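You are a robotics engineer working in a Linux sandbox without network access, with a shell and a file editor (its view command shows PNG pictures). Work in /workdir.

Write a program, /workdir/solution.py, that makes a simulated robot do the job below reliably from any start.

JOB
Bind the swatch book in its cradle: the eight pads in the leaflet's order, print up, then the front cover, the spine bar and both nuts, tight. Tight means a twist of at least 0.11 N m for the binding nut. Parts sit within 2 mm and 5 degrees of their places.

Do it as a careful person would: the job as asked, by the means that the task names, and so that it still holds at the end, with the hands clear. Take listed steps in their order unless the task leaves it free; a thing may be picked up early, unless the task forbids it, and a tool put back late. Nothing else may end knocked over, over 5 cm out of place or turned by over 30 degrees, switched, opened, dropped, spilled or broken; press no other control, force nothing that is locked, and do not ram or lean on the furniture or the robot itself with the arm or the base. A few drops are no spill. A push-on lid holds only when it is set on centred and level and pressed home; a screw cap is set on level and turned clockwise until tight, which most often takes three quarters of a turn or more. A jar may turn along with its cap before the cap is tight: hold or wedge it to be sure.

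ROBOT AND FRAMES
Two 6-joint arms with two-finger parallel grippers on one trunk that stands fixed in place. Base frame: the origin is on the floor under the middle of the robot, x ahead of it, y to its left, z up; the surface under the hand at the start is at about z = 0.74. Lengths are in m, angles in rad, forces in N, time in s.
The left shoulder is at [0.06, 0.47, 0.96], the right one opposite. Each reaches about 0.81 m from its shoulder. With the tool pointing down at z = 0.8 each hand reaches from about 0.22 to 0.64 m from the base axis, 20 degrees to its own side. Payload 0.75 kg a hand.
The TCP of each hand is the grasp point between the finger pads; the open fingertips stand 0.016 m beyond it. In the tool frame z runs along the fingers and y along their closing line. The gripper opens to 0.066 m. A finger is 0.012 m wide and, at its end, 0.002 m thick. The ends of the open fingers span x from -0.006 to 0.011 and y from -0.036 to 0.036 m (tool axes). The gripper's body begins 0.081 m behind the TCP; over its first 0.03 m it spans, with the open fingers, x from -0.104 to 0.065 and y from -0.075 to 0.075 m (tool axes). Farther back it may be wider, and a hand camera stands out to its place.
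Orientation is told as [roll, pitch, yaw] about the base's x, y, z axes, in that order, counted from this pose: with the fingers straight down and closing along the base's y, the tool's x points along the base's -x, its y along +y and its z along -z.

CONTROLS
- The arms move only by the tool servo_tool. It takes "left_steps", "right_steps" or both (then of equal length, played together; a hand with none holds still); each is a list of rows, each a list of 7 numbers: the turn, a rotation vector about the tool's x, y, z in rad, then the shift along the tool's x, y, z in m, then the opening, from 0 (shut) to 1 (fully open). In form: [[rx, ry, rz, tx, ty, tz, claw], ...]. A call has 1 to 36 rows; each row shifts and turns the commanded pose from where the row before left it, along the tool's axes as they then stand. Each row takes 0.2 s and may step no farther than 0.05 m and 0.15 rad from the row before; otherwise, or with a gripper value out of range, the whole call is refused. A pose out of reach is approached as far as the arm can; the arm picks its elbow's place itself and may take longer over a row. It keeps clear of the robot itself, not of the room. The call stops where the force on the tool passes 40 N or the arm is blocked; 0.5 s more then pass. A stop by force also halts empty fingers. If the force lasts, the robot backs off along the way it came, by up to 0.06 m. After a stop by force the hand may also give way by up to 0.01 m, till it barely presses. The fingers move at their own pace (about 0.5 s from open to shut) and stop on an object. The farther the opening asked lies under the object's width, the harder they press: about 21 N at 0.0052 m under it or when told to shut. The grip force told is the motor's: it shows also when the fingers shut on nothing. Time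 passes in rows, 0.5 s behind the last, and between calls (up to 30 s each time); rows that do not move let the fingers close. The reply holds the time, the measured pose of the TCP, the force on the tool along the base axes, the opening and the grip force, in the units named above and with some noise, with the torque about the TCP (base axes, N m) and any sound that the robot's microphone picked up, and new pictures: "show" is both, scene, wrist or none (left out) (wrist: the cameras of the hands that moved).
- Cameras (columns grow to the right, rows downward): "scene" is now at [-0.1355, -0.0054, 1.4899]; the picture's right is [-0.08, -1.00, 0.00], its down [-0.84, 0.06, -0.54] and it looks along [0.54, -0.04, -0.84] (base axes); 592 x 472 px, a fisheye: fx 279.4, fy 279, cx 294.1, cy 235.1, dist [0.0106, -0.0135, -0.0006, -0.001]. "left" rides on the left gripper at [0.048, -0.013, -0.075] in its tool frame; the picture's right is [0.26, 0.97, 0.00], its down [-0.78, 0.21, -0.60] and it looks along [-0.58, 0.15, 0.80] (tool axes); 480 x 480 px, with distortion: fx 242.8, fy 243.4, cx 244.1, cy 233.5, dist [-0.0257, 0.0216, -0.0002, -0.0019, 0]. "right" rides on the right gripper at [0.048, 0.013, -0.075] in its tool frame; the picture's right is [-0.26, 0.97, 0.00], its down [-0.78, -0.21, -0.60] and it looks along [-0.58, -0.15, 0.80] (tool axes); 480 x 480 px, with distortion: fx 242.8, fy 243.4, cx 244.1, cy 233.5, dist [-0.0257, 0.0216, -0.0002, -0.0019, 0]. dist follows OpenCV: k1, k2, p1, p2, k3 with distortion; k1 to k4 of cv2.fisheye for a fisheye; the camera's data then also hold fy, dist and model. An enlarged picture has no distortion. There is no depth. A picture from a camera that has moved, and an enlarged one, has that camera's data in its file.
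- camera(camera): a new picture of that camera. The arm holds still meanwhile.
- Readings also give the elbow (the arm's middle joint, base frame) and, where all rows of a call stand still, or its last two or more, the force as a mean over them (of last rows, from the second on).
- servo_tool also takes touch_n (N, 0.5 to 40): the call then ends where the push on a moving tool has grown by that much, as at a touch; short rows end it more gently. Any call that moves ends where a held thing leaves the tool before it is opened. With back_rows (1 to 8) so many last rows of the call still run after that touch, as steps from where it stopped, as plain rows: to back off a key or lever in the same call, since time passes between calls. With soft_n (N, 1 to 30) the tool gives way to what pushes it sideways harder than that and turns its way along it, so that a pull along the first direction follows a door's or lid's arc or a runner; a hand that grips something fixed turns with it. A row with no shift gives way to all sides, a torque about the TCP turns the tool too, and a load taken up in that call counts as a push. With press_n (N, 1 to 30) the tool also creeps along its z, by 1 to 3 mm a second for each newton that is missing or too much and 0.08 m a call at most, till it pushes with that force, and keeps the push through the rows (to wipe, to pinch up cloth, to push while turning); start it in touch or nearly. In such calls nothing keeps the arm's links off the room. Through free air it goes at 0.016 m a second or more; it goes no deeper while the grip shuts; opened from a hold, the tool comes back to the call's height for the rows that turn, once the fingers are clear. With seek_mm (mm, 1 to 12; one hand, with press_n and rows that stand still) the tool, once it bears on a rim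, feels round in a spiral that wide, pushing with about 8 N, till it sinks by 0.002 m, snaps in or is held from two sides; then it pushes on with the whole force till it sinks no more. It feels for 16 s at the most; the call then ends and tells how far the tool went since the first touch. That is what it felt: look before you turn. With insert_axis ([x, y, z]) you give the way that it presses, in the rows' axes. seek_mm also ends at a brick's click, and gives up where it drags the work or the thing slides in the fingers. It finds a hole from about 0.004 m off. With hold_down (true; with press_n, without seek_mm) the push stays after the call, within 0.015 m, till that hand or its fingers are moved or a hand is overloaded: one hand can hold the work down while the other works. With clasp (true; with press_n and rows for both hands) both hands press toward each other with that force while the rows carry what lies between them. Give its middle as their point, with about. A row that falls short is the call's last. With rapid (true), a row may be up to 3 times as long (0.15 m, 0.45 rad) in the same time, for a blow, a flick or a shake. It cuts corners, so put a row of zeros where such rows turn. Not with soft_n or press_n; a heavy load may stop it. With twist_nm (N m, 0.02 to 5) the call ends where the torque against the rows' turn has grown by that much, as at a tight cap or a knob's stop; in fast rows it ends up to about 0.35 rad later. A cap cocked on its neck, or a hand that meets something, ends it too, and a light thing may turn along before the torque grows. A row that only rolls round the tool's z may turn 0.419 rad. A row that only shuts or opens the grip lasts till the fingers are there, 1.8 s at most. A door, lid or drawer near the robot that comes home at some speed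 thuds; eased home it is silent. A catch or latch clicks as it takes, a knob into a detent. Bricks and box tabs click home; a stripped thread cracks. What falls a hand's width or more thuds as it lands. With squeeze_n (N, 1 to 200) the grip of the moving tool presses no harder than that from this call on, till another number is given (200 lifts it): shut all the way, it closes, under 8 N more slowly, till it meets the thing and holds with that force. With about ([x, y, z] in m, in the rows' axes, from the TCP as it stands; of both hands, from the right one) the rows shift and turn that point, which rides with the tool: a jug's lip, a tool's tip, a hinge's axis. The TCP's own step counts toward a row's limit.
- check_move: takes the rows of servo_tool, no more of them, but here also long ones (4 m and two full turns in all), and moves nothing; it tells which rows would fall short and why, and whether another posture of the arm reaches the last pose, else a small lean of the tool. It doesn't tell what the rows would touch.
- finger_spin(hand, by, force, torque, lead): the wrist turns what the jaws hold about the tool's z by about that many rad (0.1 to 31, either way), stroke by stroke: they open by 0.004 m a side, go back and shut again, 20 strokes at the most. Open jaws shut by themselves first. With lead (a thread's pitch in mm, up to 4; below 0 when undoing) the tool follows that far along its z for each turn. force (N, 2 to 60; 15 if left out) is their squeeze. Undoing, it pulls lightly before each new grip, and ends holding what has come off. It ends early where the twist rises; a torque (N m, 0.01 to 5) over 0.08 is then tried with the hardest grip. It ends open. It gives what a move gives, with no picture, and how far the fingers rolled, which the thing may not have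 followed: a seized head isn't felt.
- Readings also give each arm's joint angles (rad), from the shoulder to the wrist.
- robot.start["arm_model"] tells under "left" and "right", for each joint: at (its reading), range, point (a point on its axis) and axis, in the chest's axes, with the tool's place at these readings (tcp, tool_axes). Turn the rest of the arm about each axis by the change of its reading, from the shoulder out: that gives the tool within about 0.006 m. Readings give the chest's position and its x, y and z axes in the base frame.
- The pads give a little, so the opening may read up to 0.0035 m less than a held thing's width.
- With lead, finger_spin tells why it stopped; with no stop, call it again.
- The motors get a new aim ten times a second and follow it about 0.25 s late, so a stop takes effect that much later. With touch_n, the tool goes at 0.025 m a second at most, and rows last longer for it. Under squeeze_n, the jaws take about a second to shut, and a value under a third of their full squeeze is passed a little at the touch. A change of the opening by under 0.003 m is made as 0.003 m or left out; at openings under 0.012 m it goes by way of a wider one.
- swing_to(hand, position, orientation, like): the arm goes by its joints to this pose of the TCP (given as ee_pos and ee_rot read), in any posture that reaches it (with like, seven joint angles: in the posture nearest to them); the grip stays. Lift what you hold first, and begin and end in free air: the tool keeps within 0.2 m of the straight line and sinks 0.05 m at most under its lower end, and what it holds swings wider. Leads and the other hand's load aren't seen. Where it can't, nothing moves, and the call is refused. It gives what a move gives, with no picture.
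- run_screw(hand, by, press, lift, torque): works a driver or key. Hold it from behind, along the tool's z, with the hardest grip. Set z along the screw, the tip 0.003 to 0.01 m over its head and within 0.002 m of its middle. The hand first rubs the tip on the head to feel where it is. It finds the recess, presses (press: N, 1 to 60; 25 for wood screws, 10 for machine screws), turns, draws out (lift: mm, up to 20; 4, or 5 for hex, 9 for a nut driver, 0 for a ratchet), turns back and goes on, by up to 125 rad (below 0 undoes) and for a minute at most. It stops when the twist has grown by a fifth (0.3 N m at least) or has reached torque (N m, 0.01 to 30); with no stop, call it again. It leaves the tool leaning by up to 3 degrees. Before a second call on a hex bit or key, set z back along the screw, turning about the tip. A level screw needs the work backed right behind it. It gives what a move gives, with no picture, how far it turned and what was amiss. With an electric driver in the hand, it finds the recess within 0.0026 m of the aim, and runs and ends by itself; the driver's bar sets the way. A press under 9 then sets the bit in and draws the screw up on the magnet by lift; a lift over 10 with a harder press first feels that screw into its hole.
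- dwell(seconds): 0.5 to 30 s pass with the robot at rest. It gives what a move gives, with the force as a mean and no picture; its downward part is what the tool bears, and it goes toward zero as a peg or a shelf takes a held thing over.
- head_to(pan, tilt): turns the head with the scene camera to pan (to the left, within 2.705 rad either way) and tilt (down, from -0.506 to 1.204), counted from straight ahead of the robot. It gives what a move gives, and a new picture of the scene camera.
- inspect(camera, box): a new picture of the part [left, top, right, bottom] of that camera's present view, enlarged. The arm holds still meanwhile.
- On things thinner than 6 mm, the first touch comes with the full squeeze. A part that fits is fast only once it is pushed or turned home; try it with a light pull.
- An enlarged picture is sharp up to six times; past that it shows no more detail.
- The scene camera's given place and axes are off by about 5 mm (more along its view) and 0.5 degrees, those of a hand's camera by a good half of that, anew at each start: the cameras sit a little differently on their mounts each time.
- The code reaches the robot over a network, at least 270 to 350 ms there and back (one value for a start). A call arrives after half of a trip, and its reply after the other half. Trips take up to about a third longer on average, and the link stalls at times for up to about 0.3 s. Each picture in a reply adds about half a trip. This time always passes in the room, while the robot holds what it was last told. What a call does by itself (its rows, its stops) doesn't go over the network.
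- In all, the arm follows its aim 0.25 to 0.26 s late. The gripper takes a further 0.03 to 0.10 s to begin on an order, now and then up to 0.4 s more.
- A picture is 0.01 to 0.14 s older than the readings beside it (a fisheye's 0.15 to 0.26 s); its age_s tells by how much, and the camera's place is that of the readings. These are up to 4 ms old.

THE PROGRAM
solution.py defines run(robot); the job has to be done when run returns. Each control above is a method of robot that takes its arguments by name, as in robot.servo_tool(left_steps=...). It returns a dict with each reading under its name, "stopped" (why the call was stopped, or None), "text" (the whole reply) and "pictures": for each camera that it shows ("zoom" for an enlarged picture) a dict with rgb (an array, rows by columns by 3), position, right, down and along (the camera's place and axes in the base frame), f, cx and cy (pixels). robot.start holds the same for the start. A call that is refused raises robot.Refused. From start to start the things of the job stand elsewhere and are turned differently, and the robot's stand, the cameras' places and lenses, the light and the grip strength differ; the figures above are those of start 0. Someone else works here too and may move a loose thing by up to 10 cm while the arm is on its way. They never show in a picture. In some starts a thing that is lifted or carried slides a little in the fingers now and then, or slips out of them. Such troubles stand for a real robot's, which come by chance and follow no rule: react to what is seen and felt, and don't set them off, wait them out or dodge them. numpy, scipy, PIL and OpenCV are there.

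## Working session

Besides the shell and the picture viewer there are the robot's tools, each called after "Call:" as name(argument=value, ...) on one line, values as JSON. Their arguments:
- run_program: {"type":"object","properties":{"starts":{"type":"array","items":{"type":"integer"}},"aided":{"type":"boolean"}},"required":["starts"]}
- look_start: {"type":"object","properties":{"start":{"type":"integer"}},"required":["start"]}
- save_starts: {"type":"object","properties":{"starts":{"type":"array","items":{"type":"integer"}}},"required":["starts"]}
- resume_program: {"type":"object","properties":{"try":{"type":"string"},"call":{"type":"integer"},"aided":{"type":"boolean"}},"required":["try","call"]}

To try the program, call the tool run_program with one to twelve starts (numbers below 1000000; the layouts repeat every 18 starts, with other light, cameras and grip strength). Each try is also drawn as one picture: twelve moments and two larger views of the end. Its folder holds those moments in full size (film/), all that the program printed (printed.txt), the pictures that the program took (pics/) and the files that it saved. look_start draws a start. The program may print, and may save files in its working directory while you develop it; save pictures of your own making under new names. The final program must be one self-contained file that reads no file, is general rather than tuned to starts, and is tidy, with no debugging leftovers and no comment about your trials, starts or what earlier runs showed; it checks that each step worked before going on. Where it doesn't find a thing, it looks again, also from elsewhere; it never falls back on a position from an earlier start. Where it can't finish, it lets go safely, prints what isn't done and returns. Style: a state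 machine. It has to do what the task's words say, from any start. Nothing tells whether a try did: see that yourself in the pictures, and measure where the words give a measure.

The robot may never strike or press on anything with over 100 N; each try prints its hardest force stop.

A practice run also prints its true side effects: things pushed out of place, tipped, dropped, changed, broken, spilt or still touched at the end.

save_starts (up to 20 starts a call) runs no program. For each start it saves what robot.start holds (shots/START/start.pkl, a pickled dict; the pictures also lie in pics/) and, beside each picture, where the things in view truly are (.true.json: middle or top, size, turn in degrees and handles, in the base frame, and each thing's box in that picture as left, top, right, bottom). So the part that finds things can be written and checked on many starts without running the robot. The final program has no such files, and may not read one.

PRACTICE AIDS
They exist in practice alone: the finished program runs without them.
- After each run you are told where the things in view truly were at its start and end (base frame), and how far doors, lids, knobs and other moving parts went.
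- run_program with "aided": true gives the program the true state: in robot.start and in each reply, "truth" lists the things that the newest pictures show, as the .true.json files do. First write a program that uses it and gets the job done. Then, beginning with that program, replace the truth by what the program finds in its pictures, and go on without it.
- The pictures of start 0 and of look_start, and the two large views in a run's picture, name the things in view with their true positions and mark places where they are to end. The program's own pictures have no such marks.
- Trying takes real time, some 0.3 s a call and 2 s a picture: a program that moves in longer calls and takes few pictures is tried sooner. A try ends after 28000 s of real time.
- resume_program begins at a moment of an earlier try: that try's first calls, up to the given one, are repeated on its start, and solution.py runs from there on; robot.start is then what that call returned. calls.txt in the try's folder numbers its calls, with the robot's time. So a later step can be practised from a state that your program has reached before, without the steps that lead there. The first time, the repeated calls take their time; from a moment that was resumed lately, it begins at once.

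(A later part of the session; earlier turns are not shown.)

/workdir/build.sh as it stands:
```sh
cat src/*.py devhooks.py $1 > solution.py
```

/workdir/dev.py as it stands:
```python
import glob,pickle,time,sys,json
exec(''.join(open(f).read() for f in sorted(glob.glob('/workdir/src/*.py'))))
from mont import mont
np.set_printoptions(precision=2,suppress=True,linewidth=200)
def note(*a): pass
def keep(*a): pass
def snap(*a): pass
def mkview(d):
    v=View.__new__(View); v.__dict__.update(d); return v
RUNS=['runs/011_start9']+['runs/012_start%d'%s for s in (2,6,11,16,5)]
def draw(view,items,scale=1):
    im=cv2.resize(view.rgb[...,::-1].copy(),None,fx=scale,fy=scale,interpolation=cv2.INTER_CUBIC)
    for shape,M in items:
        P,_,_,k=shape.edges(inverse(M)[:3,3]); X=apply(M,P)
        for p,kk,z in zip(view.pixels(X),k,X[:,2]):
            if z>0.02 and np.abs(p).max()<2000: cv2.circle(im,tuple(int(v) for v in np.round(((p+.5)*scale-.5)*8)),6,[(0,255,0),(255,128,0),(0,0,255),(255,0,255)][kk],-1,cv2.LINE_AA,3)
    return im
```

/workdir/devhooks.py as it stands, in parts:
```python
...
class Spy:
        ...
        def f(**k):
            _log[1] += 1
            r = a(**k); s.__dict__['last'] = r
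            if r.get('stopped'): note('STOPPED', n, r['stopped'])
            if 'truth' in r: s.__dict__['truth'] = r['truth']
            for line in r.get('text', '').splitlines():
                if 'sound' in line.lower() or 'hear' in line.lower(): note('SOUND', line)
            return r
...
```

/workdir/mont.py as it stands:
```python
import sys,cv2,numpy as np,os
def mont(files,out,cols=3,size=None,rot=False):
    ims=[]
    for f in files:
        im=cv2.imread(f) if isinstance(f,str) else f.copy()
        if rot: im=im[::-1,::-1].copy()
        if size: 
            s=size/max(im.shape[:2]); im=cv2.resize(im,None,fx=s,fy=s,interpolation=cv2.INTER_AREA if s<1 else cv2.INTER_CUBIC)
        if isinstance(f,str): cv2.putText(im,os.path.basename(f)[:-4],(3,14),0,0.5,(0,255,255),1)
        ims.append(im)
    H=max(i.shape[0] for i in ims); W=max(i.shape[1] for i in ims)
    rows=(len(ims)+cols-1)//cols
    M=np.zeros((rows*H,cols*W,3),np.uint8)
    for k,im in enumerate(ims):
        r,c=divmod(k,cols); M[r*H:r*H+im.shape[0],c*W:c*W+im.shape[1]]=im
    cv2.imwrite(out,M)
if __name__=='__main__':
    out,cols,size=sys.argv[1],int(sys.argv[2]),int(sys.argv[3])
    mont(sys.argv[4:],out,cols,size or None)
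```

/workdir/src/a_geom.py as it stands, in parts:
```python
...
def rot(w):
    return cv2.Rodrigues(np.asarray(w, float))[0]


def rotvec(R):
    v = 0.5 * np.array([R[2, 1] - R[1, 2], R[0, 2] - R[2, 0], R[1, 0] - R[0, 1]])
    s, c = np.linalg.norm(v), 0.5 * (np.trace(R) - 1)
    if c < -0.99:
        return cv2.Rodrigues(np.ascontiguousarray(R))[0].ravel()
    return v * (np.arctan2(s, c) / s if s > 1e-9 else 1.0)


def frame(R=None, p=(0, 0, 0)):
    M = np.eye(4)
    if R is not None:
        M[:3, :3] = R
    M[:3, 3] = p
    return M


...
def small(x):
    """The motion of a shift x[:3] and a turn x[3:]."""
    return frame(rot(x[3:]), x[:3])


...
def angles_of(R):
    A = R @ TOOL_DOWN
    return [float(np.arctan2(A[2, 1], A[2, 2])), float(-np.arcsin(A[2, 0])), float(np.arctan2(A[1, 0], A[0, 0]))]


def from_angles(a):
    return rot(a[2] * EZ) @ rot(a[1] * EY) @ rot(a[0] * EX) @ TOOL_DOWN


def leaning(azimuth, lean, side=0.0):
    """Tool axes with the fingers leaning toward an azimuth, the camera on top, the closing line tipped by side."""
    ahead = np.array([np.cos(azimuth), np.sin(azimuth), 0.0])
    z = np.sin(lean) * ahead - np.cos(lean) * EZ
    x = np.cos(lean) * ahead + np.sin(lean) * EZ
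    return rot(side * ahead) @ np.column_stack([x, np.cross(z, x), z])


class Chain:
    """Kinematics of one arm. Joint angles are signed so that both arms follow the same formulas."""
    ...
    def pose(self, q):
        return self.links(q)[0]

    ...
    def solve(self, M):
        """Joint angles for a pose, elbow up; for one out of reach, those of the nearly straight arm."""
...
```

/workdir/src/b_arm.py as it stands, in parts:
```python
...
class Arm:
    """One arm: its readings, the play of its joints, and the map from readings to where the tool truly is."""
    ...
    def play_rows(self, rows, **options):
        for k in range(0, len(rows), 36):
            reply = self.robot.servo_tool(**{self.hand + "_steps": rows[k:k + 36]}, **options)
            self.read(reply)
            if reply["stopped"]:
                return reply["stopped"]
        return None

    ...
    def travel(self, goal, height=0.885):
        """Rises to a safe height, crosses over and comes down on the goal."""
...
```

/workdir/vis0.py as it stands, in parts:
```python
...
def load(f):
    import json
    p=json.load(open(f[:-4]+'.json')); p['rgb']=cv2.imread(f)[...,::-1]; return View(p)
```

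```bash
cd /workdir; cat > an12.py <<'E'
from dev import *
import itertools
from scipy.spatial.transform import Rotation as Ro
log,cv=pickle.load(open(glob.glob('runs/017*/data.pkl')[0],'rb'))
ch=Chain.__new__(Chain); ch.__dict__.update(cv)
np.set_printoptions(precision=1,suppress=True,linewidth=200)
print(ch.upper,ch.fore,ch.hand,ch.crook,log[0][2])
Q=np.array([l[2] for l in log]); Cs=[l[1] for l in log]
for i in range(48,len(log),1):
    C=Cs[i]; M=ch.pose(Q[i])
    print(i,log[i][0],'cmd',(C[:3,3]-Cs[0][:3,3])*1e3,(np.array(angles_of(C[:3,:3]))-angles_of(Cs[0][:3,:3]))*1e3,'meas',(M[:3,3]-Cs[0][:3,3])*1e3,(np.array(angles_of(M[:3,:3]))-angles_of(Cs[0][:3,:3]))*1e3, (Q[i]-Q[i-1])*1e3)
print(Cs[0][:3,3]*1e3,np.array(angles_of(Cs[0][:3,:3]))*1e3)
E
python3 an12.py; head -30 runs/017_start9/calls.txt
```

```text
0.3058707406732458 0.300075390527114 0.19972253252950703 0.19583210522837233 [0.6 0.9 0.8 0.5 1.2 2.1]
48 z1s cmd [  0.5  14.7 -24.8] [0. 0. 0.] meas [  2.1  13.5 -22.9] [-2.2  3.4 -0.8] [ 1.5  0.7 -1.2 -0.  -0.7  0.3]
49 r cmd [  0.5  14.7 -24.8] [-11.9   0.3 -23.3] meas [  1.4  13.7 -24. ] [-17.5  -0.2 -26.8] [ 1.5  2.4 -2.3 -3.   2.9 24.8]
50 r1 cmd [  0.5  14.7 -24.8] [-12.5   0.3 -24.4] meas [  1.6  13.9 -23.9] [-16.8   0.  -26.4] [ 0.1  0.6 -1.4 -0.2  0.2  0.1]
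51 r1 cmd [  0.5  14.7 -24.8] [-13.1   0.3 -25.6] meas [  1.5  14.  -24. ] [-16.8   0.1 -26.3] [ 0.1  0.2 -0.1  0.  -0.2  0. ]
52 r1 cmd [  0.5  14.7 -24.8] [-13.7   0.3 -26.8] meas [  1.7  14.1 -24.2] [-17.4   0.2 -27.1] [-0.   1.4 -1.9  0.1  0.6  0.9]
53 r1 cmd [  0.5  14.7 -24.8] [-14.3   0.3 -27.9] meas [  1.8  14.2 -24.1] [-16.9   0.5 -26.9] [ 0.   0.3 -0.8 -0.   0.1  0. ]
54 r1 cmd [  0.5  14.7 -24.8] [-14.9   0.3 -29.1] meas [  1.7  14.2 -24.2] [-17.3   0.2 -26.7] [ 0.1  0.4 -0.7 -0.1  0.8  0. ]
55 r1 cmd [  0.5  14.7 -24.8] [-15.5   0.3 -30.2] meas [  2.3  14.2 -24.4] [-19.   -0.1 -36.1] [ 0.   0.5 -0.1 -1.9 -2.9  8.7]
56 r1 cmd [  0.5  14.7 -24.8] [-16.    0.3 -31.4] meas [  2.3  14.2 -24.7] [-19.5  -0.4 -36.2] [ 0.1  0.3  0.2 -0.  -0.  -0. ]
57 r1 cmd [  0.5  14.7 -24.8] [-16.6   0.4 -32.6] meas [  2.3  14.2 -24.9] [-19.8  -0.6 -36.7] [ 0.   0.3  0.1 -0.1 -0.2  0.3]
58 r1 cmd [  0.5  14.7 -24.8] [-17.2   0.4 -33.7] meas [  2.1  14.3 -24.9] [-19.7  -0.4 -36.5] [ 0.3  0.1 -0.1  0.1 -0.1  0. ]
59 r1 cmd [  0.5  14.7 -24.8] [-17.8   0.4 -34.9] meas [  2.1  14.3 -25.1] [-18.6  -1.6 -35.6] [ 0.4  0.2 -0.1 -1.6 -0.1  0.2]
60 r1 cmd [  0.5  14.7 -24.8] [-18.4   0.4 -36.1] meas [  2.   14.4 -25.2] [-18.8  -1.7 -35.5] [ 0.2  0.1  0.   0.  -0.   0. ]
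61 r1 cmd [  0.5  14.7 -24.8] [-19.    0.4 -37.2] meas [  1.4  13.7 -27.7] [-22.7  -4.5 -38.7] [-0.1  0.2  7.   0.1 -3.  -0.2]
62 r1 cmd [  0.5  14.7 -24.8] [-19.6   0.4 -38.4] meas [  1.3  13.7 -27.9] [-23.4  -4.8 -39.3] [ 0.1 -0.1  0.8  0.1 -0.1  0.3]
63 r1 cmd [  0.5  14.7 -24.8] [-20.2   0.4 -39.5] meas [  1.2  13.7 -28.1] [-23.7  -5.1 -39.4] [ 0.1  0.2  0.2 -0.   0.  -0. ]
64 j0 cmd [ -0.2  15.4 -24.7] [-20.2   0.4 -38. ] meas [  1.2  14.  -28.2] [-22.3  -4.6 -38.6] [ 0.6  0.1  0.3 -0.2 -1.8 -0.2]
65 j0 cmd [ -0.8  16.1 -24.7] [-20.2   0.4 -36.5] meas [  0.9  14.5 -28.3] [-22.3  -4.4 -38. ] [ 0.8  0.3 -0.2  0.1 -0.3  0.1]
66 j0 cmd [ -1.5  16.7 -24.7] [-20.2   0.4 -35. ] meas [ -0.   15.2 -28.4] [-24.   -4.9 -38.4] [ 1.8 -0.1  0.4 -0.1  0.4  1.9]
67 j0 cmd [ -2.2  17.5 -24.8] [-20.2   0.4 -33.5] meas [ -0.6  15.7 -28.4] [-24.1  -5.1 -37.4] [ 1.2 -0.1  0.2 -0.1  0.1  0.2]
68 j0 cmd [ -2.9  18.2 -24.7] [-20.2   0.4 -32.1] meas [ -1.6  17.  -28.5] [-24.2  -4.5 -37.3] [ 2.6 -0.4  1.4  0.1 -2.1  1.7]
69 j0 cmd [ -3.6  18.9 -24.8] [-20.2   0.4 -30.6] meas [ -2.6  17.5 -30.5] [-25.8  -5.7 -39.1] [ 1.9  0.5  5.4 -0.1 -4.9  1. ]
70 j0 cmd [ -4.3  19.5 -24.8] [-20.3   0.4 -29.1] meas [ -4.   18.  -30.8] [-29.3  -4.8 -35.2] [ 0.8 -0.3  2.   4.1  2.3 -5. ]
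71 j0 cmd [ -4.9  20.2 -24.7] [-20.2   0.4 -27.6] meas [ -4.1  18.1 -30.7] [-29.   -4.6 -35.1] [ 0.1 -0.1 -0.1  0.  -0.1  0. ]
72 j0 cmd [ -4.2  19.5 -24.8] [-20.3   0.4 -29.1] meas [ -4.1  18.2 -30.6] [-30.3  -3.5 -35.9] [-0.2 -0.   0.1  1.6  0.1 -0.2]
73 j0 cmd [ -3.6  18.9 -24.7] [-20.2   0.4 -30.6] meas [ -4.1  18.3 -30.6] [-30.3  -3.4 -36. ] [-0.   0.   0.   0.1 -0.  -0. ]
74 j0 cmd [ -2.9  18.2 -24.7] [-20.2   0.4 -32.1] meas [ -4.1  17.9 -29.2] [-30.7  -6.6 -36. ] [ 0.1 -0.3 -5.2 -3.9  6.9  4. ]
75 j0 cmd [ -2.2  17.5 -24.8] [-20.2   0.4 -33.5] meas [ -4.   17.9 -28.9] [-30.2  -6.3 -35.7] [-0.1 -0.3 -0.2 -0.   0.1 -0.1]
76 j0 cmd [ -1.5  16.8 -24.7] [-20.2   0.4 -35. ] meas [ -3.9  18.  -27.8] [-29.4  -5.9 -33.9] [-0.1  0.1 -3.7 -0.3  3.2 -0. ]
77 j0 cmd [ -0.8  16.1 -24.8] [-20.2   0.4 -36.5] meas [ -2.4  17.9 -28.1] [-27.2  -0.1 -37.4] [-2.2  0.5  1.9  4.3 -7.6 -1.7]
78 j0 cmd [ -0.2  15.4 -24.7] [-20.2   0.4 -38. ] meas [ -2.   17.4 -28.2] [-27.9  -0.3 -38.4] [-1.   0.   0.2  0.3  0.5 -0.2]
79 j0 cmd [  0.5  14.7 -24.8] [-20.2   0.4 -39.5] meas [ -1.6  16.9 -28.4] [-27.4  -0.6 -37.6] [-1.1  0.1  0.3  0.1  0.2 -1.9]
80 j1 cmd [  0.3  14.6 -26.7] [-22.9  -1.5 -40.9] meas [ -1.4  16.  -28.5] [-31.4  -3.1 -45.8] [-0.8 -0.7  1.  -2.2  1.2  7.2]
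81 j1 cmd [  0.1  14.4 -28.5] [-25.6  -3.4 -42.3] meas [ -1.3  16.  -28.6] [-31.2  -3.2 -45.6] [-0.1  0.8 -1.2 -0.1  0.4  0. ]
82 j1 cmd [ -0.1  14.2 -30.5] [-28.3  -5.3 -43.7] meas [ -1.4  15.9 -29.6] [-35.   -3.7 -47. ] [-0.6  2.6 -1.8  1.6  2.4 -0.3]
83 j1 cmd [ -0.3  14.1 -32.5] [-31.   -7.3 -45.1] meas [ -1.4  15.9 -29.7] [-33.2  -3.6 -43.9] [-0.1  0.2 -0.1  0.  -0.3 -2.8]
84 j1 cmd [ -0.5  13.9 -34.4] [-33.6  -9.2 -46.3] meas [ -0.5  16.2 -30.6] [-28.2  -2.  -40.3] [-0.1  2.1 -0.6  0.  -4.8 -3.9]
85 j1 cmd [ -0.8  13.8 -36.2] [-36.3 -11.1 -47.7] meas [ -1.4  14.4 -37. ] [-38.3 -14.9 -43.6] [-0.5 10.2 -2.7 -5.6  7.3  1.9]
86 j1 cmd [ -0.9  13.6 -38.2] [-39. -13. -49.] meas [ -1.2  14.4 -37. ] [-39.8 -14.9 -46.7] [-0.1  0.6 -1.3 -0.1  0.5  3. ]
87 j1 cmd [ -1.1  13.5 -40.1] [-41.7 -14.9 -50.4] meas [ -0.7  14.7 -38.4] [-37.6 -13.6 -48.6] [ 0.2  1.   3.3  0.2 -7.3  0. ]
88 j1 cmd [ -1.   13.6 -38.2] [-39. -13. -49.] meas [ -2.   13.9 -39.4] [-47.8 -19.3 -50.3] [-0.4  3.9 -6.  -0.1 13.   2.1]
89 j1 cmd [ -0.8  13.8 -36.2] [-36.3 -11.1 -47.7] meas [ -1.   14.7 -38. ] [-42.7 -16.7 -47.1] [ 0.1  1.9 -7.8 -0.9  0.9  0. ]
90 j1 cmd [ -0.5  13.9 -34.3] [-33.6  -9.2 -46.3] meas [ -0.8  14.7 -38.4] [-41.8 -16.4 -47.5] [-0.   0.4  0.5 -0.1 -1.9 -0.1]
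91 j1 cmd [ -0.3  14.1 -32.5] [-31.   -7.3 -45.1] meas [ -1.7  14.  -40.8] [-46.9 -19.  -51.5] [-0.1 -0.9  9.1  1.1 -3.4 -0.2]
92 j1 cmd [ -0.1  14.2 -30.5] [-28.3  -5.3 -43.7] meas [ -1.6  14.1 -40.5] [-46.5 -18.7 -51. ] [ 0.1  0.2 -1.3 -0.   0.7  0.1]
93 j1 cmd [  0.1  14.4 -28.6] [-25.6  -3.4 -42.3] meas [ -1.9  14.  -40.3] [-47.3 -19.3 -50.4] [-0.  -0.3 -0.4 -0.1  1.8 -0.3]
94 j1 cmd [  0.3  14.6 -26.7] [-22.9  -1.5 -40.9] meas [ -1.4  14.8 -36.8] [-45.2 -16.2 -48.3] [  0.1  -0.3 -10.2   0.1   7.    2.2]
95 j1 cmd [  0.6  14.7 -24.8] [-20.2   0.4 -39.5] meas [ -0.9  14.1 -41.7] [-42.6 -17.  -51.7] [ -0.3  -0.   16.3   0.2 -17.8  -3.7]
96 j2 cmd [  0.   14.3 -25.8] [-22.9  -1.5 -40.9] meas [ -2.3  13.3 -42.3] [-48.4 -20.7 -52.9] [ 0.1 -2.   4.6  0.1  4.   0.1]
97 j2 cmd [ -0.5  13.9 -26.9] [-25.6  -3.4 -42.3] meas [ -2.6  13.2 -41.8] [-48.9 -21.2 -52.2] [ 0.  -0.9  0.2 -0.2  1.7 -0.2]
98 j2 cmd [ -1.   13.6 -28. ] [-28.3  -5.3 -43.7] meas [ -2.3  13.6 -41.7] [-47.  -19.8 -52.1] [ 0.3  0.1 -0.2  0.2 -2.3  0. ]
99 j2 cmd [ -1.5  13.2 -29.1] [-31.   -7.3 -45.1] meas [ -2.4  13.7 -41.5] [-47.6 -18.6 -51.5] [-0.2 -0.1  0.   1.6  0.2 -1.3]
100 j2 cmd [ -2.   12.8 -30.1] [-33.6  -9.2 -46.3] meas [ -3.   13.3 -42.8] [-49.9 -19.4 -50.6] [-0.3 -0.5  5.3  1.9 -1.4 -3.8]
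101 j2 cmd [ -2.6  12.4 -31.3] [-36.3 -11.1 -47.7] meas [ -3.9  12.3 -46.2] [-55.7 -23.2 -57.5] [ 0.  -0.3 10.6  0.1 -5.3  2. ]
102 j2 cmd [ -3.   12.  -32.3] [-39. -13. -49.] meas [ -4.1  12.3 -45.9] [-58.1 -22.1 -60.9] [-0.3 -0.9  1.3  1.7 -0.2  1.8]
103 j2 cmd [ -3.5  11.6 -33.4] [-41.7 -14.9 -50.4] meas [ -4.7  11.8 -46.8] [-59.  -24.1 -58.1] [-0.2 -0.7  3.9  0.1  0.2 -3.9]
104 j2 cmd [ -3.   12.  -32.3] [-39. -13. -49.] meas [ -4.9  10.9 -47.2] [-59.  -30.1 -57. ] [ 0.3  0.  -0.7 -5.6  4.1  2.2]
105 j2 cmd [ -2.6  12.4 -31.3] [-36.3 -11.1 -47.7] meas [ -3.2  12.1 -40.4] [-52.3 -25.9 -53.7] [  0.1  -0.8 -20.2  -3.4  12.4   6.7]
106 j2 cmd [ -2.   12.8 -30.1] [-33.6  -9.2 -46.3] meas [ -3.2  12.2 -40.2] [-52.7 -24.2 -52.9] [-0.4 -0.1 -0.   2.1 -0.  -1.9]
107 j2 cmd [ -1.5  13.2 -29.1] [-31.   -7.3 -45.1] meas [ -3.2  12.1 -42.6] [-53.  -25.  -57.8] [ 0.5  0.1  7.5 -0.3 -8.5  1.9]
108 j2 cmd [ -1.   13.6 -28. ] [-28.3  -5.3 -43.7] meas [ -2.6  12.5 -41.8] [-47.1 -22.3 -51.7] [-0.1 -0.3 -1.4  0.3 -2.3 -5. ]
109 j2 cmd [ -0.5  14.  -26.9] [-25.6  -3.4 -42.3] meas [ -2.5  12.6 -41.4] [-47.4 -22.  -52.8] [-0.  -0.6 -0.   0.   0.2  1.2]
110 j2 cmd [  0.1  14.4 -25.8] [-22.9  -1.5 -40.9] meas [ -1.9  13.3 -37. ] [-45.5 -18.6 -51.8] [ -0.2  -1.3 -11.1  -0.1   8.2   3.8]
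111 j2 cmd [  0.5  14.8 -24.8] [-20.2   0.4 -39.5] meas [ -0.9  13.6 -37.8] [-38.7 -16.5 -47.1] [-0.   0.9  1.5 -0.3 -7.  -5. ]
112 j3 cmd [  0.4  14.9 -24.7] [-21.3   1.6 -40.2] meas [ -0.8  13.6 -37.5] [-38.2 -16.2 -46.9] [-0.1 -0.4 -0.2 -0.1 -0.   0. ]
113 j3 cmd [  0.3  15.1 -24.6] [-22.4   2.7 -41.1] meas [ -0.8  13.8 -37. ] [-37.3 -15.2 -46.5] [ 0.2 -0.4 -0.6  0.3 -0.3  0.1]
114 j3 cmd [  0.1  15.4 -24.4] [-23.4   3.9 -41.8] meas [ -1.7  15.1 -36. ] [-42.1  -8.8 -47.9] [ 0.3 -0.6  0.2  8.2  0.5 -1.9]
115 j3 cmd [  0.   15.6 -24.3] [-24.6   5.  -42.5] meas [ -1.7  15.1 -35.7] [-41.5  -8.4 -47.7] [ 0.1 -0.7  0.3 -0.1 -0.4  0. ]
116 j3 cmd [ -0.2  15.7 -24.2] [-25.7   6.2 -43.3] meas [ -1.5  15.1 -35.2] [-41.1  -7.9 -47.6] [-0.3 -0.4 -0.7  0.2  0.5  0. ]
117 j3 cmd [ -0.3  15.9 -24.1] [-26.8   7.3 -44. ] meas [ -1.4  15.1 -35. ] [-40.5  -7.7 -47.4] [-0.1 -0.2 -0.1 -0.1 -0.2  0. ]
118 j3 cmd [ -0.5  16.2 -24. ] [-27.9   8.5 -44.8] meas [ -1.4  15.1 -34.7] [-40.3  -7.4 -47.3] [-0.  -0.4 -0.1  0.   0.2  0. ]
119 j3 cmd [ -0.6  16.3 -23.8] [-29.    9.5 -45.5] meas [ -1.3  15.3 -34.6] [-39.4  -6.7 -47. ] [ 0.2  0.2 -0.6  0.1 -0.7  0. ]
120 j3 cmd [ -0.5  16.2 -24. ] [-27.9   8.5 -44.8] meas [ -1.3  15.3 -34.4] [-39.3  -6.6 -46.9] [-0.  -0.3 -0.   0.   0.1  0. ]
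121 j3 cmd [ -0.3  15.9 -24.1] [-26.8   7.3 -44. ] meas [ -1.3  15.3 -34.2] [-38.1  -6.3 -44.6] [-0.  -0.3 -0.   0.1  0.2 -1.9]
122 j3 cmd [ -0.2  15.7 -24.2] [-25.7   6.2 -43.3] meas [ -1.1  15.4 -34. ] [-39.   -4.9 -45.4] [-0.5  0.5 -1.2  1.6  0.5 -0.1]
123 j3 cmd [  0.   15.6 -24.3] [-24.6   5.  -42.5] meas [ -1.2  15.3 -33.9] [-38.8  -4.9 -45.6] [ 0.  -1.1  1.7 -0.  -0.8 -0. ]
124 j3 cmd [  0.1  15.4 -24.4] [-23.4   3.9 -41.8] meas [ -1.1  15.5 -33.6] [-38.   -4.5 -44.7] [ 0.   0.3 -1.5 -0.1  0.6 -0.2]
125 j3 cmd [  0.3  15.1 -24.6] [-22.4   2.7 -41.1] meas [ -1.   15.6 -33.4] [-37.2  -4.  -44.4] [ 0.2 -0.1 -0.4 -0.1 -0.5  0.1]
126 j3 cmd [  0.4  14.9 -24.7] [-21.3   1.6 -40.2] meas [ -0.9  15.6 -33.1] [-36.7  -3.6 -44.3] [-0.1 -0.3 -0.2  0.1 -0.1  0. ]
127 j3 cmd [  0.5  14.8 -24.8] [-20.2   0.4 -39.5] meas [ -0.8  15.6 -32.9] [-36.9  -3.7 -43.9] [-0.2  0.6 -1.9 -0.1  1.7  0.1]
128 j4 cmd [  0.3  14.6 -24.9] [-21.5  -0.4 -39.5] meas [ -1.6  14.7 -33.1] [-40.2  -8.9 -42.5] [-0.1 -0.4 -0.3 -2.7  6.8  0.3]
129 j4 cmd [ -0.   14.4 -25. ] [-22.8  -1.2 -39.5] meas [ -1.5  14.7 -32.8] [-39.6  -8.6 -42.2] [-0.1 -0.3 -0.2 -0.   0.1 -0.1]
130 j4 cmd [ -0.2  14.4 -25. ] [-24.   -2.  -39.5] meas [ -1.4  14.7 -32.6] [-39.3  -8.4 -41.9] [-0.1  0.4 -1.3 -0.1  0.6  0.1]
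131 j4 cmd [ -0.5  14.2 -25.1] [-25.3  -2.8 -39.5] meas [ -1.3  15.  -32.3] [-39.5  -7.5 -43.5] [ 0.2 -0.  -0.7  0.4 -0.5  1.7]
132 j4 cmd [ -0.7  14.1 -25.2] [-26.6  -3.5 -39.5] meas [ -1.3  14.9 -32.4] [-39.7  -7.7 -43.6] [-0.1  0.1  0.1 -0.1  0.1 -0. ]
133 j4 cmd [ -1.1  14.  -25.3] [-27.9  -4.3 -39.5] meas [ -1.7  14.2 -34.5] [-42.6 -10.2 -46.9] [-0.3 -0.5  7.3 -0.1 -3.5 -0. ]
134 j4 cmd [ -1.3  13.8 -25.2] [-29.1  -5.1 -39.5] meas [ -2.5  13.6 -33. ] [-45.7 -15.2 -45.4] [ 0.3 -0.1 -6.4 -3.9 11.6  3.3]
135 j4 cmd [ -1.6  13.7 -25.3] [-30.4  -5.9 -39.5] meas [ -2.4  13.7 -32.5] [-46.1 -14.9 -46.8] [ 0.  -0.4 -0.7 -0.1  0.5  1.7]
136 j4 cmd [ -1.3  13.8 -25.2] [-29.1  -5.1 -39.5] meas [ -2.2  13.7 -32.5] [-45.7 -14.7 -46.8] [-0.2  0.4 -0.8 -0.1 -0.   0. ]
137 j4 cmd [ -1.1  13.9 -25.2] [-27.9  -4.3 -39.5] meas [ -1.2  14.4 -30. ] [-40.3 -12.2 -44.6] [ 0.3 -0.1 -7.3 -1.8  1.7  2. ]
138 j4 cmd [ -0.7  14.1 -25.1] [-26.6  -3.5 -39.5] meas [ -1.2  14.4 -29.6] [-40.1 -11.9 -44.4] [-0.2 -0.1 -1.1  0.1  0.9  0.1]
139 j4 cmd [ -0.5  14.1 -25.1] [-25.3  -2.8 -39.5] meas [ -1.1  14.3 -29.3] [-40.2 -12.1 -44.1] [-0.2 -0.1 -0.9 -0.1  1.3  0.1]
140 j4 cmd [ -0.2  14.3 -24.9] [-24.   -2.  -39.5] meas [ -1.1  14.1 -36. ] [-39.7 -10.3 -50.7] [  0.    0.1  23.    4.  -25.   -5.1]
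141 j4 cmd [ -0.   14.4 -24.9] [-22.8  -1.2 -39.5] meas [ -1.   14.1 -35.9] [-39.6 -10.2 -50.6] [-0.  -0.1 -0.   0.   0.1  0. ]
142 j4 cmd [  0.3  14.6 -24.8] [-21.5  -0.4 -39.5] meas [ -1.   14.1 -35.8] [-39.3 -10.2 -50.3] [ 0.  -0.1 -0.  -0.1  0.  -0.1]
143 j4 cmd [  0.5  14.7 -24.7] [-20.2   0.4 -39.5] meas [ -1.1  14.  -35.6] [-39.7 -10.3 -50.7] [-0.1 -0.8  0.8  0.   0.2  0.3]
144 j5 cmd [  0.5  14.7 -24.7] [-21.1   0.4 -41.3] meas [ -1.2  14.1 -35.2] [-39.5 -10.1 -49.8] [ 0.2 -0.2 -1.   0.1  1.1 -0.2]
145 j5 cmd [  0.5  14.7 -24.7] [-22.    0.4 -43. ] meas [ -1.1  14.3 -34.9] [-38.8  -9.6 -49.3] [ 0.   0.3 -1.4 -0.1  0.4  0.1]
146 j5 cmd [  0.5  14.7 -24.7] [-22.9   0.4 -44.8] meas [ -1.   14.1 -34.7] [-38.7  -9.7 -49.5] [-0.3 -0.4  0.1 -0.1  0.3 -0. ]
147 j5 cmd [  0.5  14.7 -24.7] [-23.8   0.4 -46.5] meas [ -0.9  14.1 -34.4] [-38.4  -9.1 -49.5] [-0.1 -0.3 -0.2  0.2 -0.  -0. ]
148 j5 cmd [  0.5  14.7 -24.7] [-24.7   0.4 -48.3] meas [ -0.8  14.2 -34.2] [-37.9  -8.9 -49.2] [ 0.1 -0.2 -0.1 -0.1 -0.2  0.1]
149 j5 cmd [  0.5  14.7 -24.7] [-25.6   0.4 -50. ] meas [ -0.6  14.4 -33.4] [-41.7  -8.4 -56.9] [-0.   0.6 -3.6 -0.1  2.3  7.9]
150 j5 cmd [  0.5  14.7 -24.7] [-26.4   0.3 -51.8] meas [ -0.6  14.4 -33.2] [-41.3  -8.1 -56.8] [-0.1 -0.2 -0.2  0.  -0.   0. ]
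151 j5 cmd [  0.5  14.7 -24.7] [-27.3   0.3 -53.5] meas [ -0.5  14.7 -31.5] [-41.5  -6.8 -57.5] [ 0.1 -1.1 -3.1  0.2  2.9  2.2]
152 j5 cmd [  0.5  14.7 -24.7] [-26.4   0.3 -51.8] meas [ -0.4  14.8 -31.3] [-40.7  -6.5 -56.6] [ 0.1  0.6 -1.7 -0.2  0.6 -0.2]
153 j5 cmd [  0.5  14.7 -24.7] [-25.6   0.4 -50. ] meas [ -0.3  14.8 -31.2] [-40.5  -6.3 -56.6] [-0.1 -0.1 -0.1  0.  -0.1  0. ]
154 j5 cmd [  0.5  14.7 -24.7] [-24.7   0.4 -48.3] meas [ -0.3  14.9 -31.1] [-40.3  -6.1 -56.5] [ 0.1 -0.1 -0.1  0.  -0.1  0. ]
155 j5 cmd [  0.5  14.7 -24.7] [-23.8   0.4 -46.5] meas [ -0.3  14.9 -31. ] [-40.1  -6.1 -56.4] [ 0.  -0.3  0.3 -0.1 -0.1  0. ]
156 j5 cmd [  0.5  14.7 -24.7] [-22.9   0.4 -44.8] meas [  0.7  15.  -30.7] [-35.2  -5.4 -55.1] [-0.2  0.6 -1.9 -2.1 -2.7  0.1]
157 j5 cmd [  0.5  14.7 -24.7] [-22.    0.4 -43. ] meas [  0.7  14.9 -30.9] [-33.6  -5.1 -53.7] [ 0.1 -0.7  2.2  0.  -2.1 -1.7]
158 j5 cmd [  0.5  14.7 -24.7] [-21.1   0.4 -41.3] meas [  0.7  14.9 -31. ] [-33.9  -5.1 -53.9] [-0.   0.2  0.   0.1  0.1 -0. ]
159 j5 cmd [  0.5  14.7 -24.7] [-20.2   0.4 -39.5] meas [  0.6  14.8 -31.1] [-34.3  -5.5 -54.1] [-0.  -0.6  1.4 -0.  -0.3 -0.1]
[521.7 -34.2 904. ] [   20.9   536.  -1564.6]
1 5.3 s servo_tool
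2 6.9 s servo_tool
3 8.0 s servo_tool
4 9.1 s servo_tool
5 10.2 s servo_tool
6 11.2 s servo_tool
7 12.3 s servo_tool
8 13.4 s servo_tool
9 14.5 s servo_tool
10 15.6 s servo_tool
11 16.6 s servo_tool
12 17.7 s servo_tool
13 18.8 s servo_tool
14 19.8 s servo_tool
15 20.9 s servo_tool
16 22.0 s servo_tool
17 23.0 s servo_tool
18 24.1 s servo_tool
19 25.2 s servo_tool
20 26.2 s servo_tool
21 27.3 s servo_tool
22 28.4 s servo_tool
23 29.5 s servo_tool
24 30.6 s servo_tool
25 31.7 s servo_tool
26 32.8 s servo_tool
27 33.8 s servo_tool
28 34.9 s servo_tool
29 36.0 s servo_tool
30 37.1 s servo_tool
```

```bash
cd /workdir; cat > an13.py <<'E'
from dev import *
import itertools
from scipy.spatial.transform import Rotation as Ro
log,cv=pickle.load(open(glob.glob('runs/017*/data.pkl')[0],'rb'))
ch=Chain.__new__(Chain); ch.__dict__.update(cv)
np.set_printoptions(precision=1,suppress=True,linewidth=200)
Q=np.array([l[2] for l in log]); Cs=[l[1] for l in log]
def score(A):
    out=[];par=[]
    for j in range(6):
        best=(9,)
        d=Q[1:,j]; prev=Q[:-1,j]; a=A[1:,j]; m=np.median(d-a)
        S,F=np.meshgrid(m+np.linspace(-.008,.008,17),np.linspace(0,.016,17)); S=S[...,None];F=F[...,None]
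        pred=np.clip(prev+0.03*(a+S-prev),a+S-F,a+S+F); e=np.sqrt(((pred-d)**2).mean(-1)); k=np.unravel_index(e.argmin(),e.shape)
        out.append(e[k]*1e3); par.append((S[k][0]*1e3,F[k][0]*1e3))
    return np.array(out),np.array(par)
def qz(x,s): return x if not s else np.round(np.array(x)/s)*s
res=[]
def test(name,f):
    A=np.array([ch.solve(M) for M in f]); s,p=score(A); res.append((s[2:].sum(),name,s,p.T))
test('exact',Cs)
for sp in (0,.0005,.001,.002):
  for sr in (0,.002,.005,.00873,.01,.01745):
    test(('rpy',sp,sr),[frame(from_angles(qz(angles_of(C[:3,:3]),sr)),qz(C[:3,3],sp)) for C in Cs])
    if not sr: continue
    for seq in ('xyz','XYZ','zyz'):
        test((seq,sp,sr),[frame(Ro.from_euler(seq,qz(Ro.from_matrix(C[:3,:3]).as_euler(seq),sr)).as_matrix(),qz(C[:3,3],sp)) for C in Cs])
    test(('rv',sp,sr),[frame(rot(qz(rotvec(C[:3,:3]),sr)),qz(C[:3,3],sp)) for C in Cs])
    test(('quat',sp,sr),[frame(Ro.from_quat(qz(Ro.from_matrix(C[:3,:3]).as_quat(),sr)).as_matrix(),qz(C[:3,3],sp)) for C in Cs])
for tp in (0,.0005,.001,.0015,.002):
  for tr in (.004,.005,.006,.007,.008,.009,.01):
    p=Cs[0][:3,3];R=Cs[0][:3,:3];f=[]
    for C in Cs:
        if np.linalg.norm(C[:3,3]-p)>tp: p=C[:3,3]
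        if np.linalg.norm(rotvec(R.T@C[:3,:3]))>tr: R=C[:3,:3]
        f.append(frame(R,p))
    test(('lazy',tp,tr),f)
print(res[0])
for r in sorted(res,key=lambda r:r[0])[:8]: print(r[0],r[1],r[2]); 
print(sorted(res,key=lambda r:r[0])[0][3])
E
python3 an13.py
```

```text
(np.float64(9.630640114963759), 'exact', array([0.4, 1.1, 3.4, 1.2, 3.2, 1.8]), array([[-0.1, 16.9, -9.7, -0.6,  7.3,  4.6],
       [ 4. , 16. ,  6. ,  5. ,  5. ,  6. ]]))
9.406835088440577 ('xyz', 0, 0.005) [0.4 1.  3.3 1.3 3.  1.8]
9.444730535136406 ('rv', 0.001, 0.00873) [0.5 1.3 3.4 1.3 3.  1.8]
9.457592841069244 ('xyz', 0.001, 0.005) [0.4 1.2 3.4 1.3 3.  1.8]
9.480003525526493 ('xyz', 0, 0.002) [0.4 1.  3.4 1.2 3.1 1.7]
9.500224488400432 ('XYZ', 0.001, 0.00873) [0.4 1.3 3.3 1.3 2.9 1.9]
9.5072876551727 ('XYZ', 0.001, 0.002) [0.4 1.2 3.4 1.2 3.1 1.8]
9.510719118249806 ('rpy', 0.001, 0) [0.4 1.2 3.4 1.2 3.1 1.7]
9.520147019256152 ('lazy', 0.001, 0.005) [0.4 1.  3.3 1.3 3.1 1.8]
[[ -0.6  16.3 -10.2   1.4   7.5   2. ]
 [  4.   14.    7.    8.    5.    6. ]]
```

```bash
cd /workdir; cat > e9.py <<'E'

def run(robot):
    robot=Spy(robot); arm=Arm(robot,'right'); log=[]
    Z=[0,0,0,0,0,0]
    def raw(tag,rows):
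        rows=[np.round(r,4) for r in rows]
        for r in rows: arm.command=arm.command@small(np.r_[r[3:6],r[:3]])
        arm.play_rows([list(map(float,r))+[1.0] for r in rows]); arm.aim=arm.chain.solve(arm.command); L=robot.last
        log.append((tag,arm.command.copy(),arm.q.copy(),L['time'],L['right_contact_force'],L['right_moment'],L['right_elbow']))
    arm.travel(frame(leaning(np.pi/2,0.52),[.518,-.04,.9]))
    for i in range(5): raw('0',[Z]*8)
    print(robot.last['text'])
    for tag,v,n in (('x+',[0,0,0,0,.0003,0],22),('x-',[0,0,0,0,-.0003,0],22),('ry+',[0,.001,0,0,0,0],24),('ry-',[0,-.001,0,0,0,0],24),('rz+',[0,0,.001,0,0,0],24),('rz-',[0,0,-.001,0,0,0],24)):
        for i in range(n): raw(tag,[v]+[Z]*7)
    pickle.dump((log,vars(arm.chain)),open('data.pkl','wb'))
E
sh build.sh e9.py
```

```text
(no output)
```

Call:
run_program(starts=[9])

```text
start 9: the program ran to its end; ended at 365 s after 146 calls; force stops 0; side effects: none; picture: runs/018_start9/film.png
truly, at the start (base frame, m): purple swatch pad middle [0.49, -0.215, 0.76], turned -98.0 degrees; blue swatch pad middle [0.416, 0.187, 0.76], turned -89.0 degrees; green swatch pad middle [0.584, 0.191, 0.76], turned -89.0 degrees; yellow swatch pad middle [0.324, -0.19, 0.76], turned -98.0 degrees; orange swatch pad middle [0.332, 0.185, 0.76], turned -89.0 degrees; red swatch pad middle [0.573, -0.227, 0.76], turned -98.0 degrees; pink swatch pad middle [0.5, 0.189, 0.76], turned -89.0 degrees; white swatch pad middle [0.407, -0.203, 0.76], turned -98.0 degrees; front cover middle [0.314, 0.007, 0.759], turned -105.0 degrees; spine bar middle [0.397, -0.015, 0.759], turned -105.0 degrees; binding nut middle [0.387, -0.334, 0.746], turned 117.0 degrees; binding nut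 middle [0.503, -0.373, 0.746], turned 95.0 degrees; cover rest middle [0.353, -0.003, 0.749], turned -105.0 degrees; pad rest middle [0.458, 0.188, 0.749], turned -89.0 degrees; back cover middle [0.518, -0.01, 0.791], turned -90.0 degrees; pad rest middle [0.449, -0.209, 0.749], turned -98.0 degrees
truly, at the end (base frame, m): purple swatch pad middle [0.49, -0.215, 0.76], turned -98.0 degrees; blue swatch pad middle [0.416, 0.187, 0.76], turned -89.0 degrees; green swatch pad middle [0.584, 0.191, 0.76], turned -89.0 degrees; yellow swatch pad middle [0.324, -0.19, 0.76], turned -98.0 degrees; orange swatch pad middle [0.332, 0.185, 0.76], turned -89.0 degrees; red swatch pad middle [0.573, -0.227, 0.76], turned -98.0 degrees; pink swatch pad middle [0.5, 0.189, 0.76], turned -89.0 degrees; white swatch pad middle [0.407, -0.203, 0.76], turned -98.0 degrees; front cover middle [0.314, 0.007, 0.759], turned -105.0 degrees; spine bar middle [0.397, -0.015, 0.759], turned -105.0 degrees; binding nut middle [0.387, -0.334, 0.746], turned 117.0 degrees; back cover middle [0.518, -0.01, 0.791], turned -90.0 degrees; leaflet middle [0.747, 0.016, 0.873], turned -90.0 degrees; pad rest middle [0.449, -0.209, 0.749], turned -98.0 degrees; cover rest middle [0.353, -0.003, 0.749], turned -105.0 degrees; pad rest middle [0.458, 0.188, 0.749], turned -89.0 degrees
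time: 17.6
left_ee_pos: [0.3377, 0.1006, 0.999]
left_ee_rot: [0.014, 0.009, -0.005]
left_contact_force: [0.0, 1.6, -0.6]
left_mean force: [-0.11, 0.39, -0.32]
left_moment: [-0.06, -0.02, -0.02]
left_width: 0.066
left_finger_force: 0.1
left_joint angles: [0.927, 0.379, 0.0, 1.253, 0.0, 1.527, 0.92]
left_elbow: [0.1601, 0.337, 1.2172]
right_ee_pos: [0.5214, -0.0367, 0.9103]
right_ee_rot: [0.018, 0.536, -1.562]
right_contact_force: [-4.4, -3.5, 0.3]
right_mean force: [-5.5, -3.89, 0.22]
right_moment: [0.02, -0.03, -0.01]
right_width: 0.066
right_finger_force: 0.0
right_joint angles: [0.625, 0.866, 0.0, 0.796, 0.457, 1.175, 2.079]
right_elbow: [0.276, -0.3139, 1.109]
right joints allow a turn about the tool's z of: [0.873, -5.061]
chest position: [-0.0001, -0.0, 0.9601]
chest axes: [[1.0, 0.0, 0.0], [0.0, 1.0, 0.0], [0.0, 0.0, 1.0]]
head pan, tilt: [0.321, 1.201]
```

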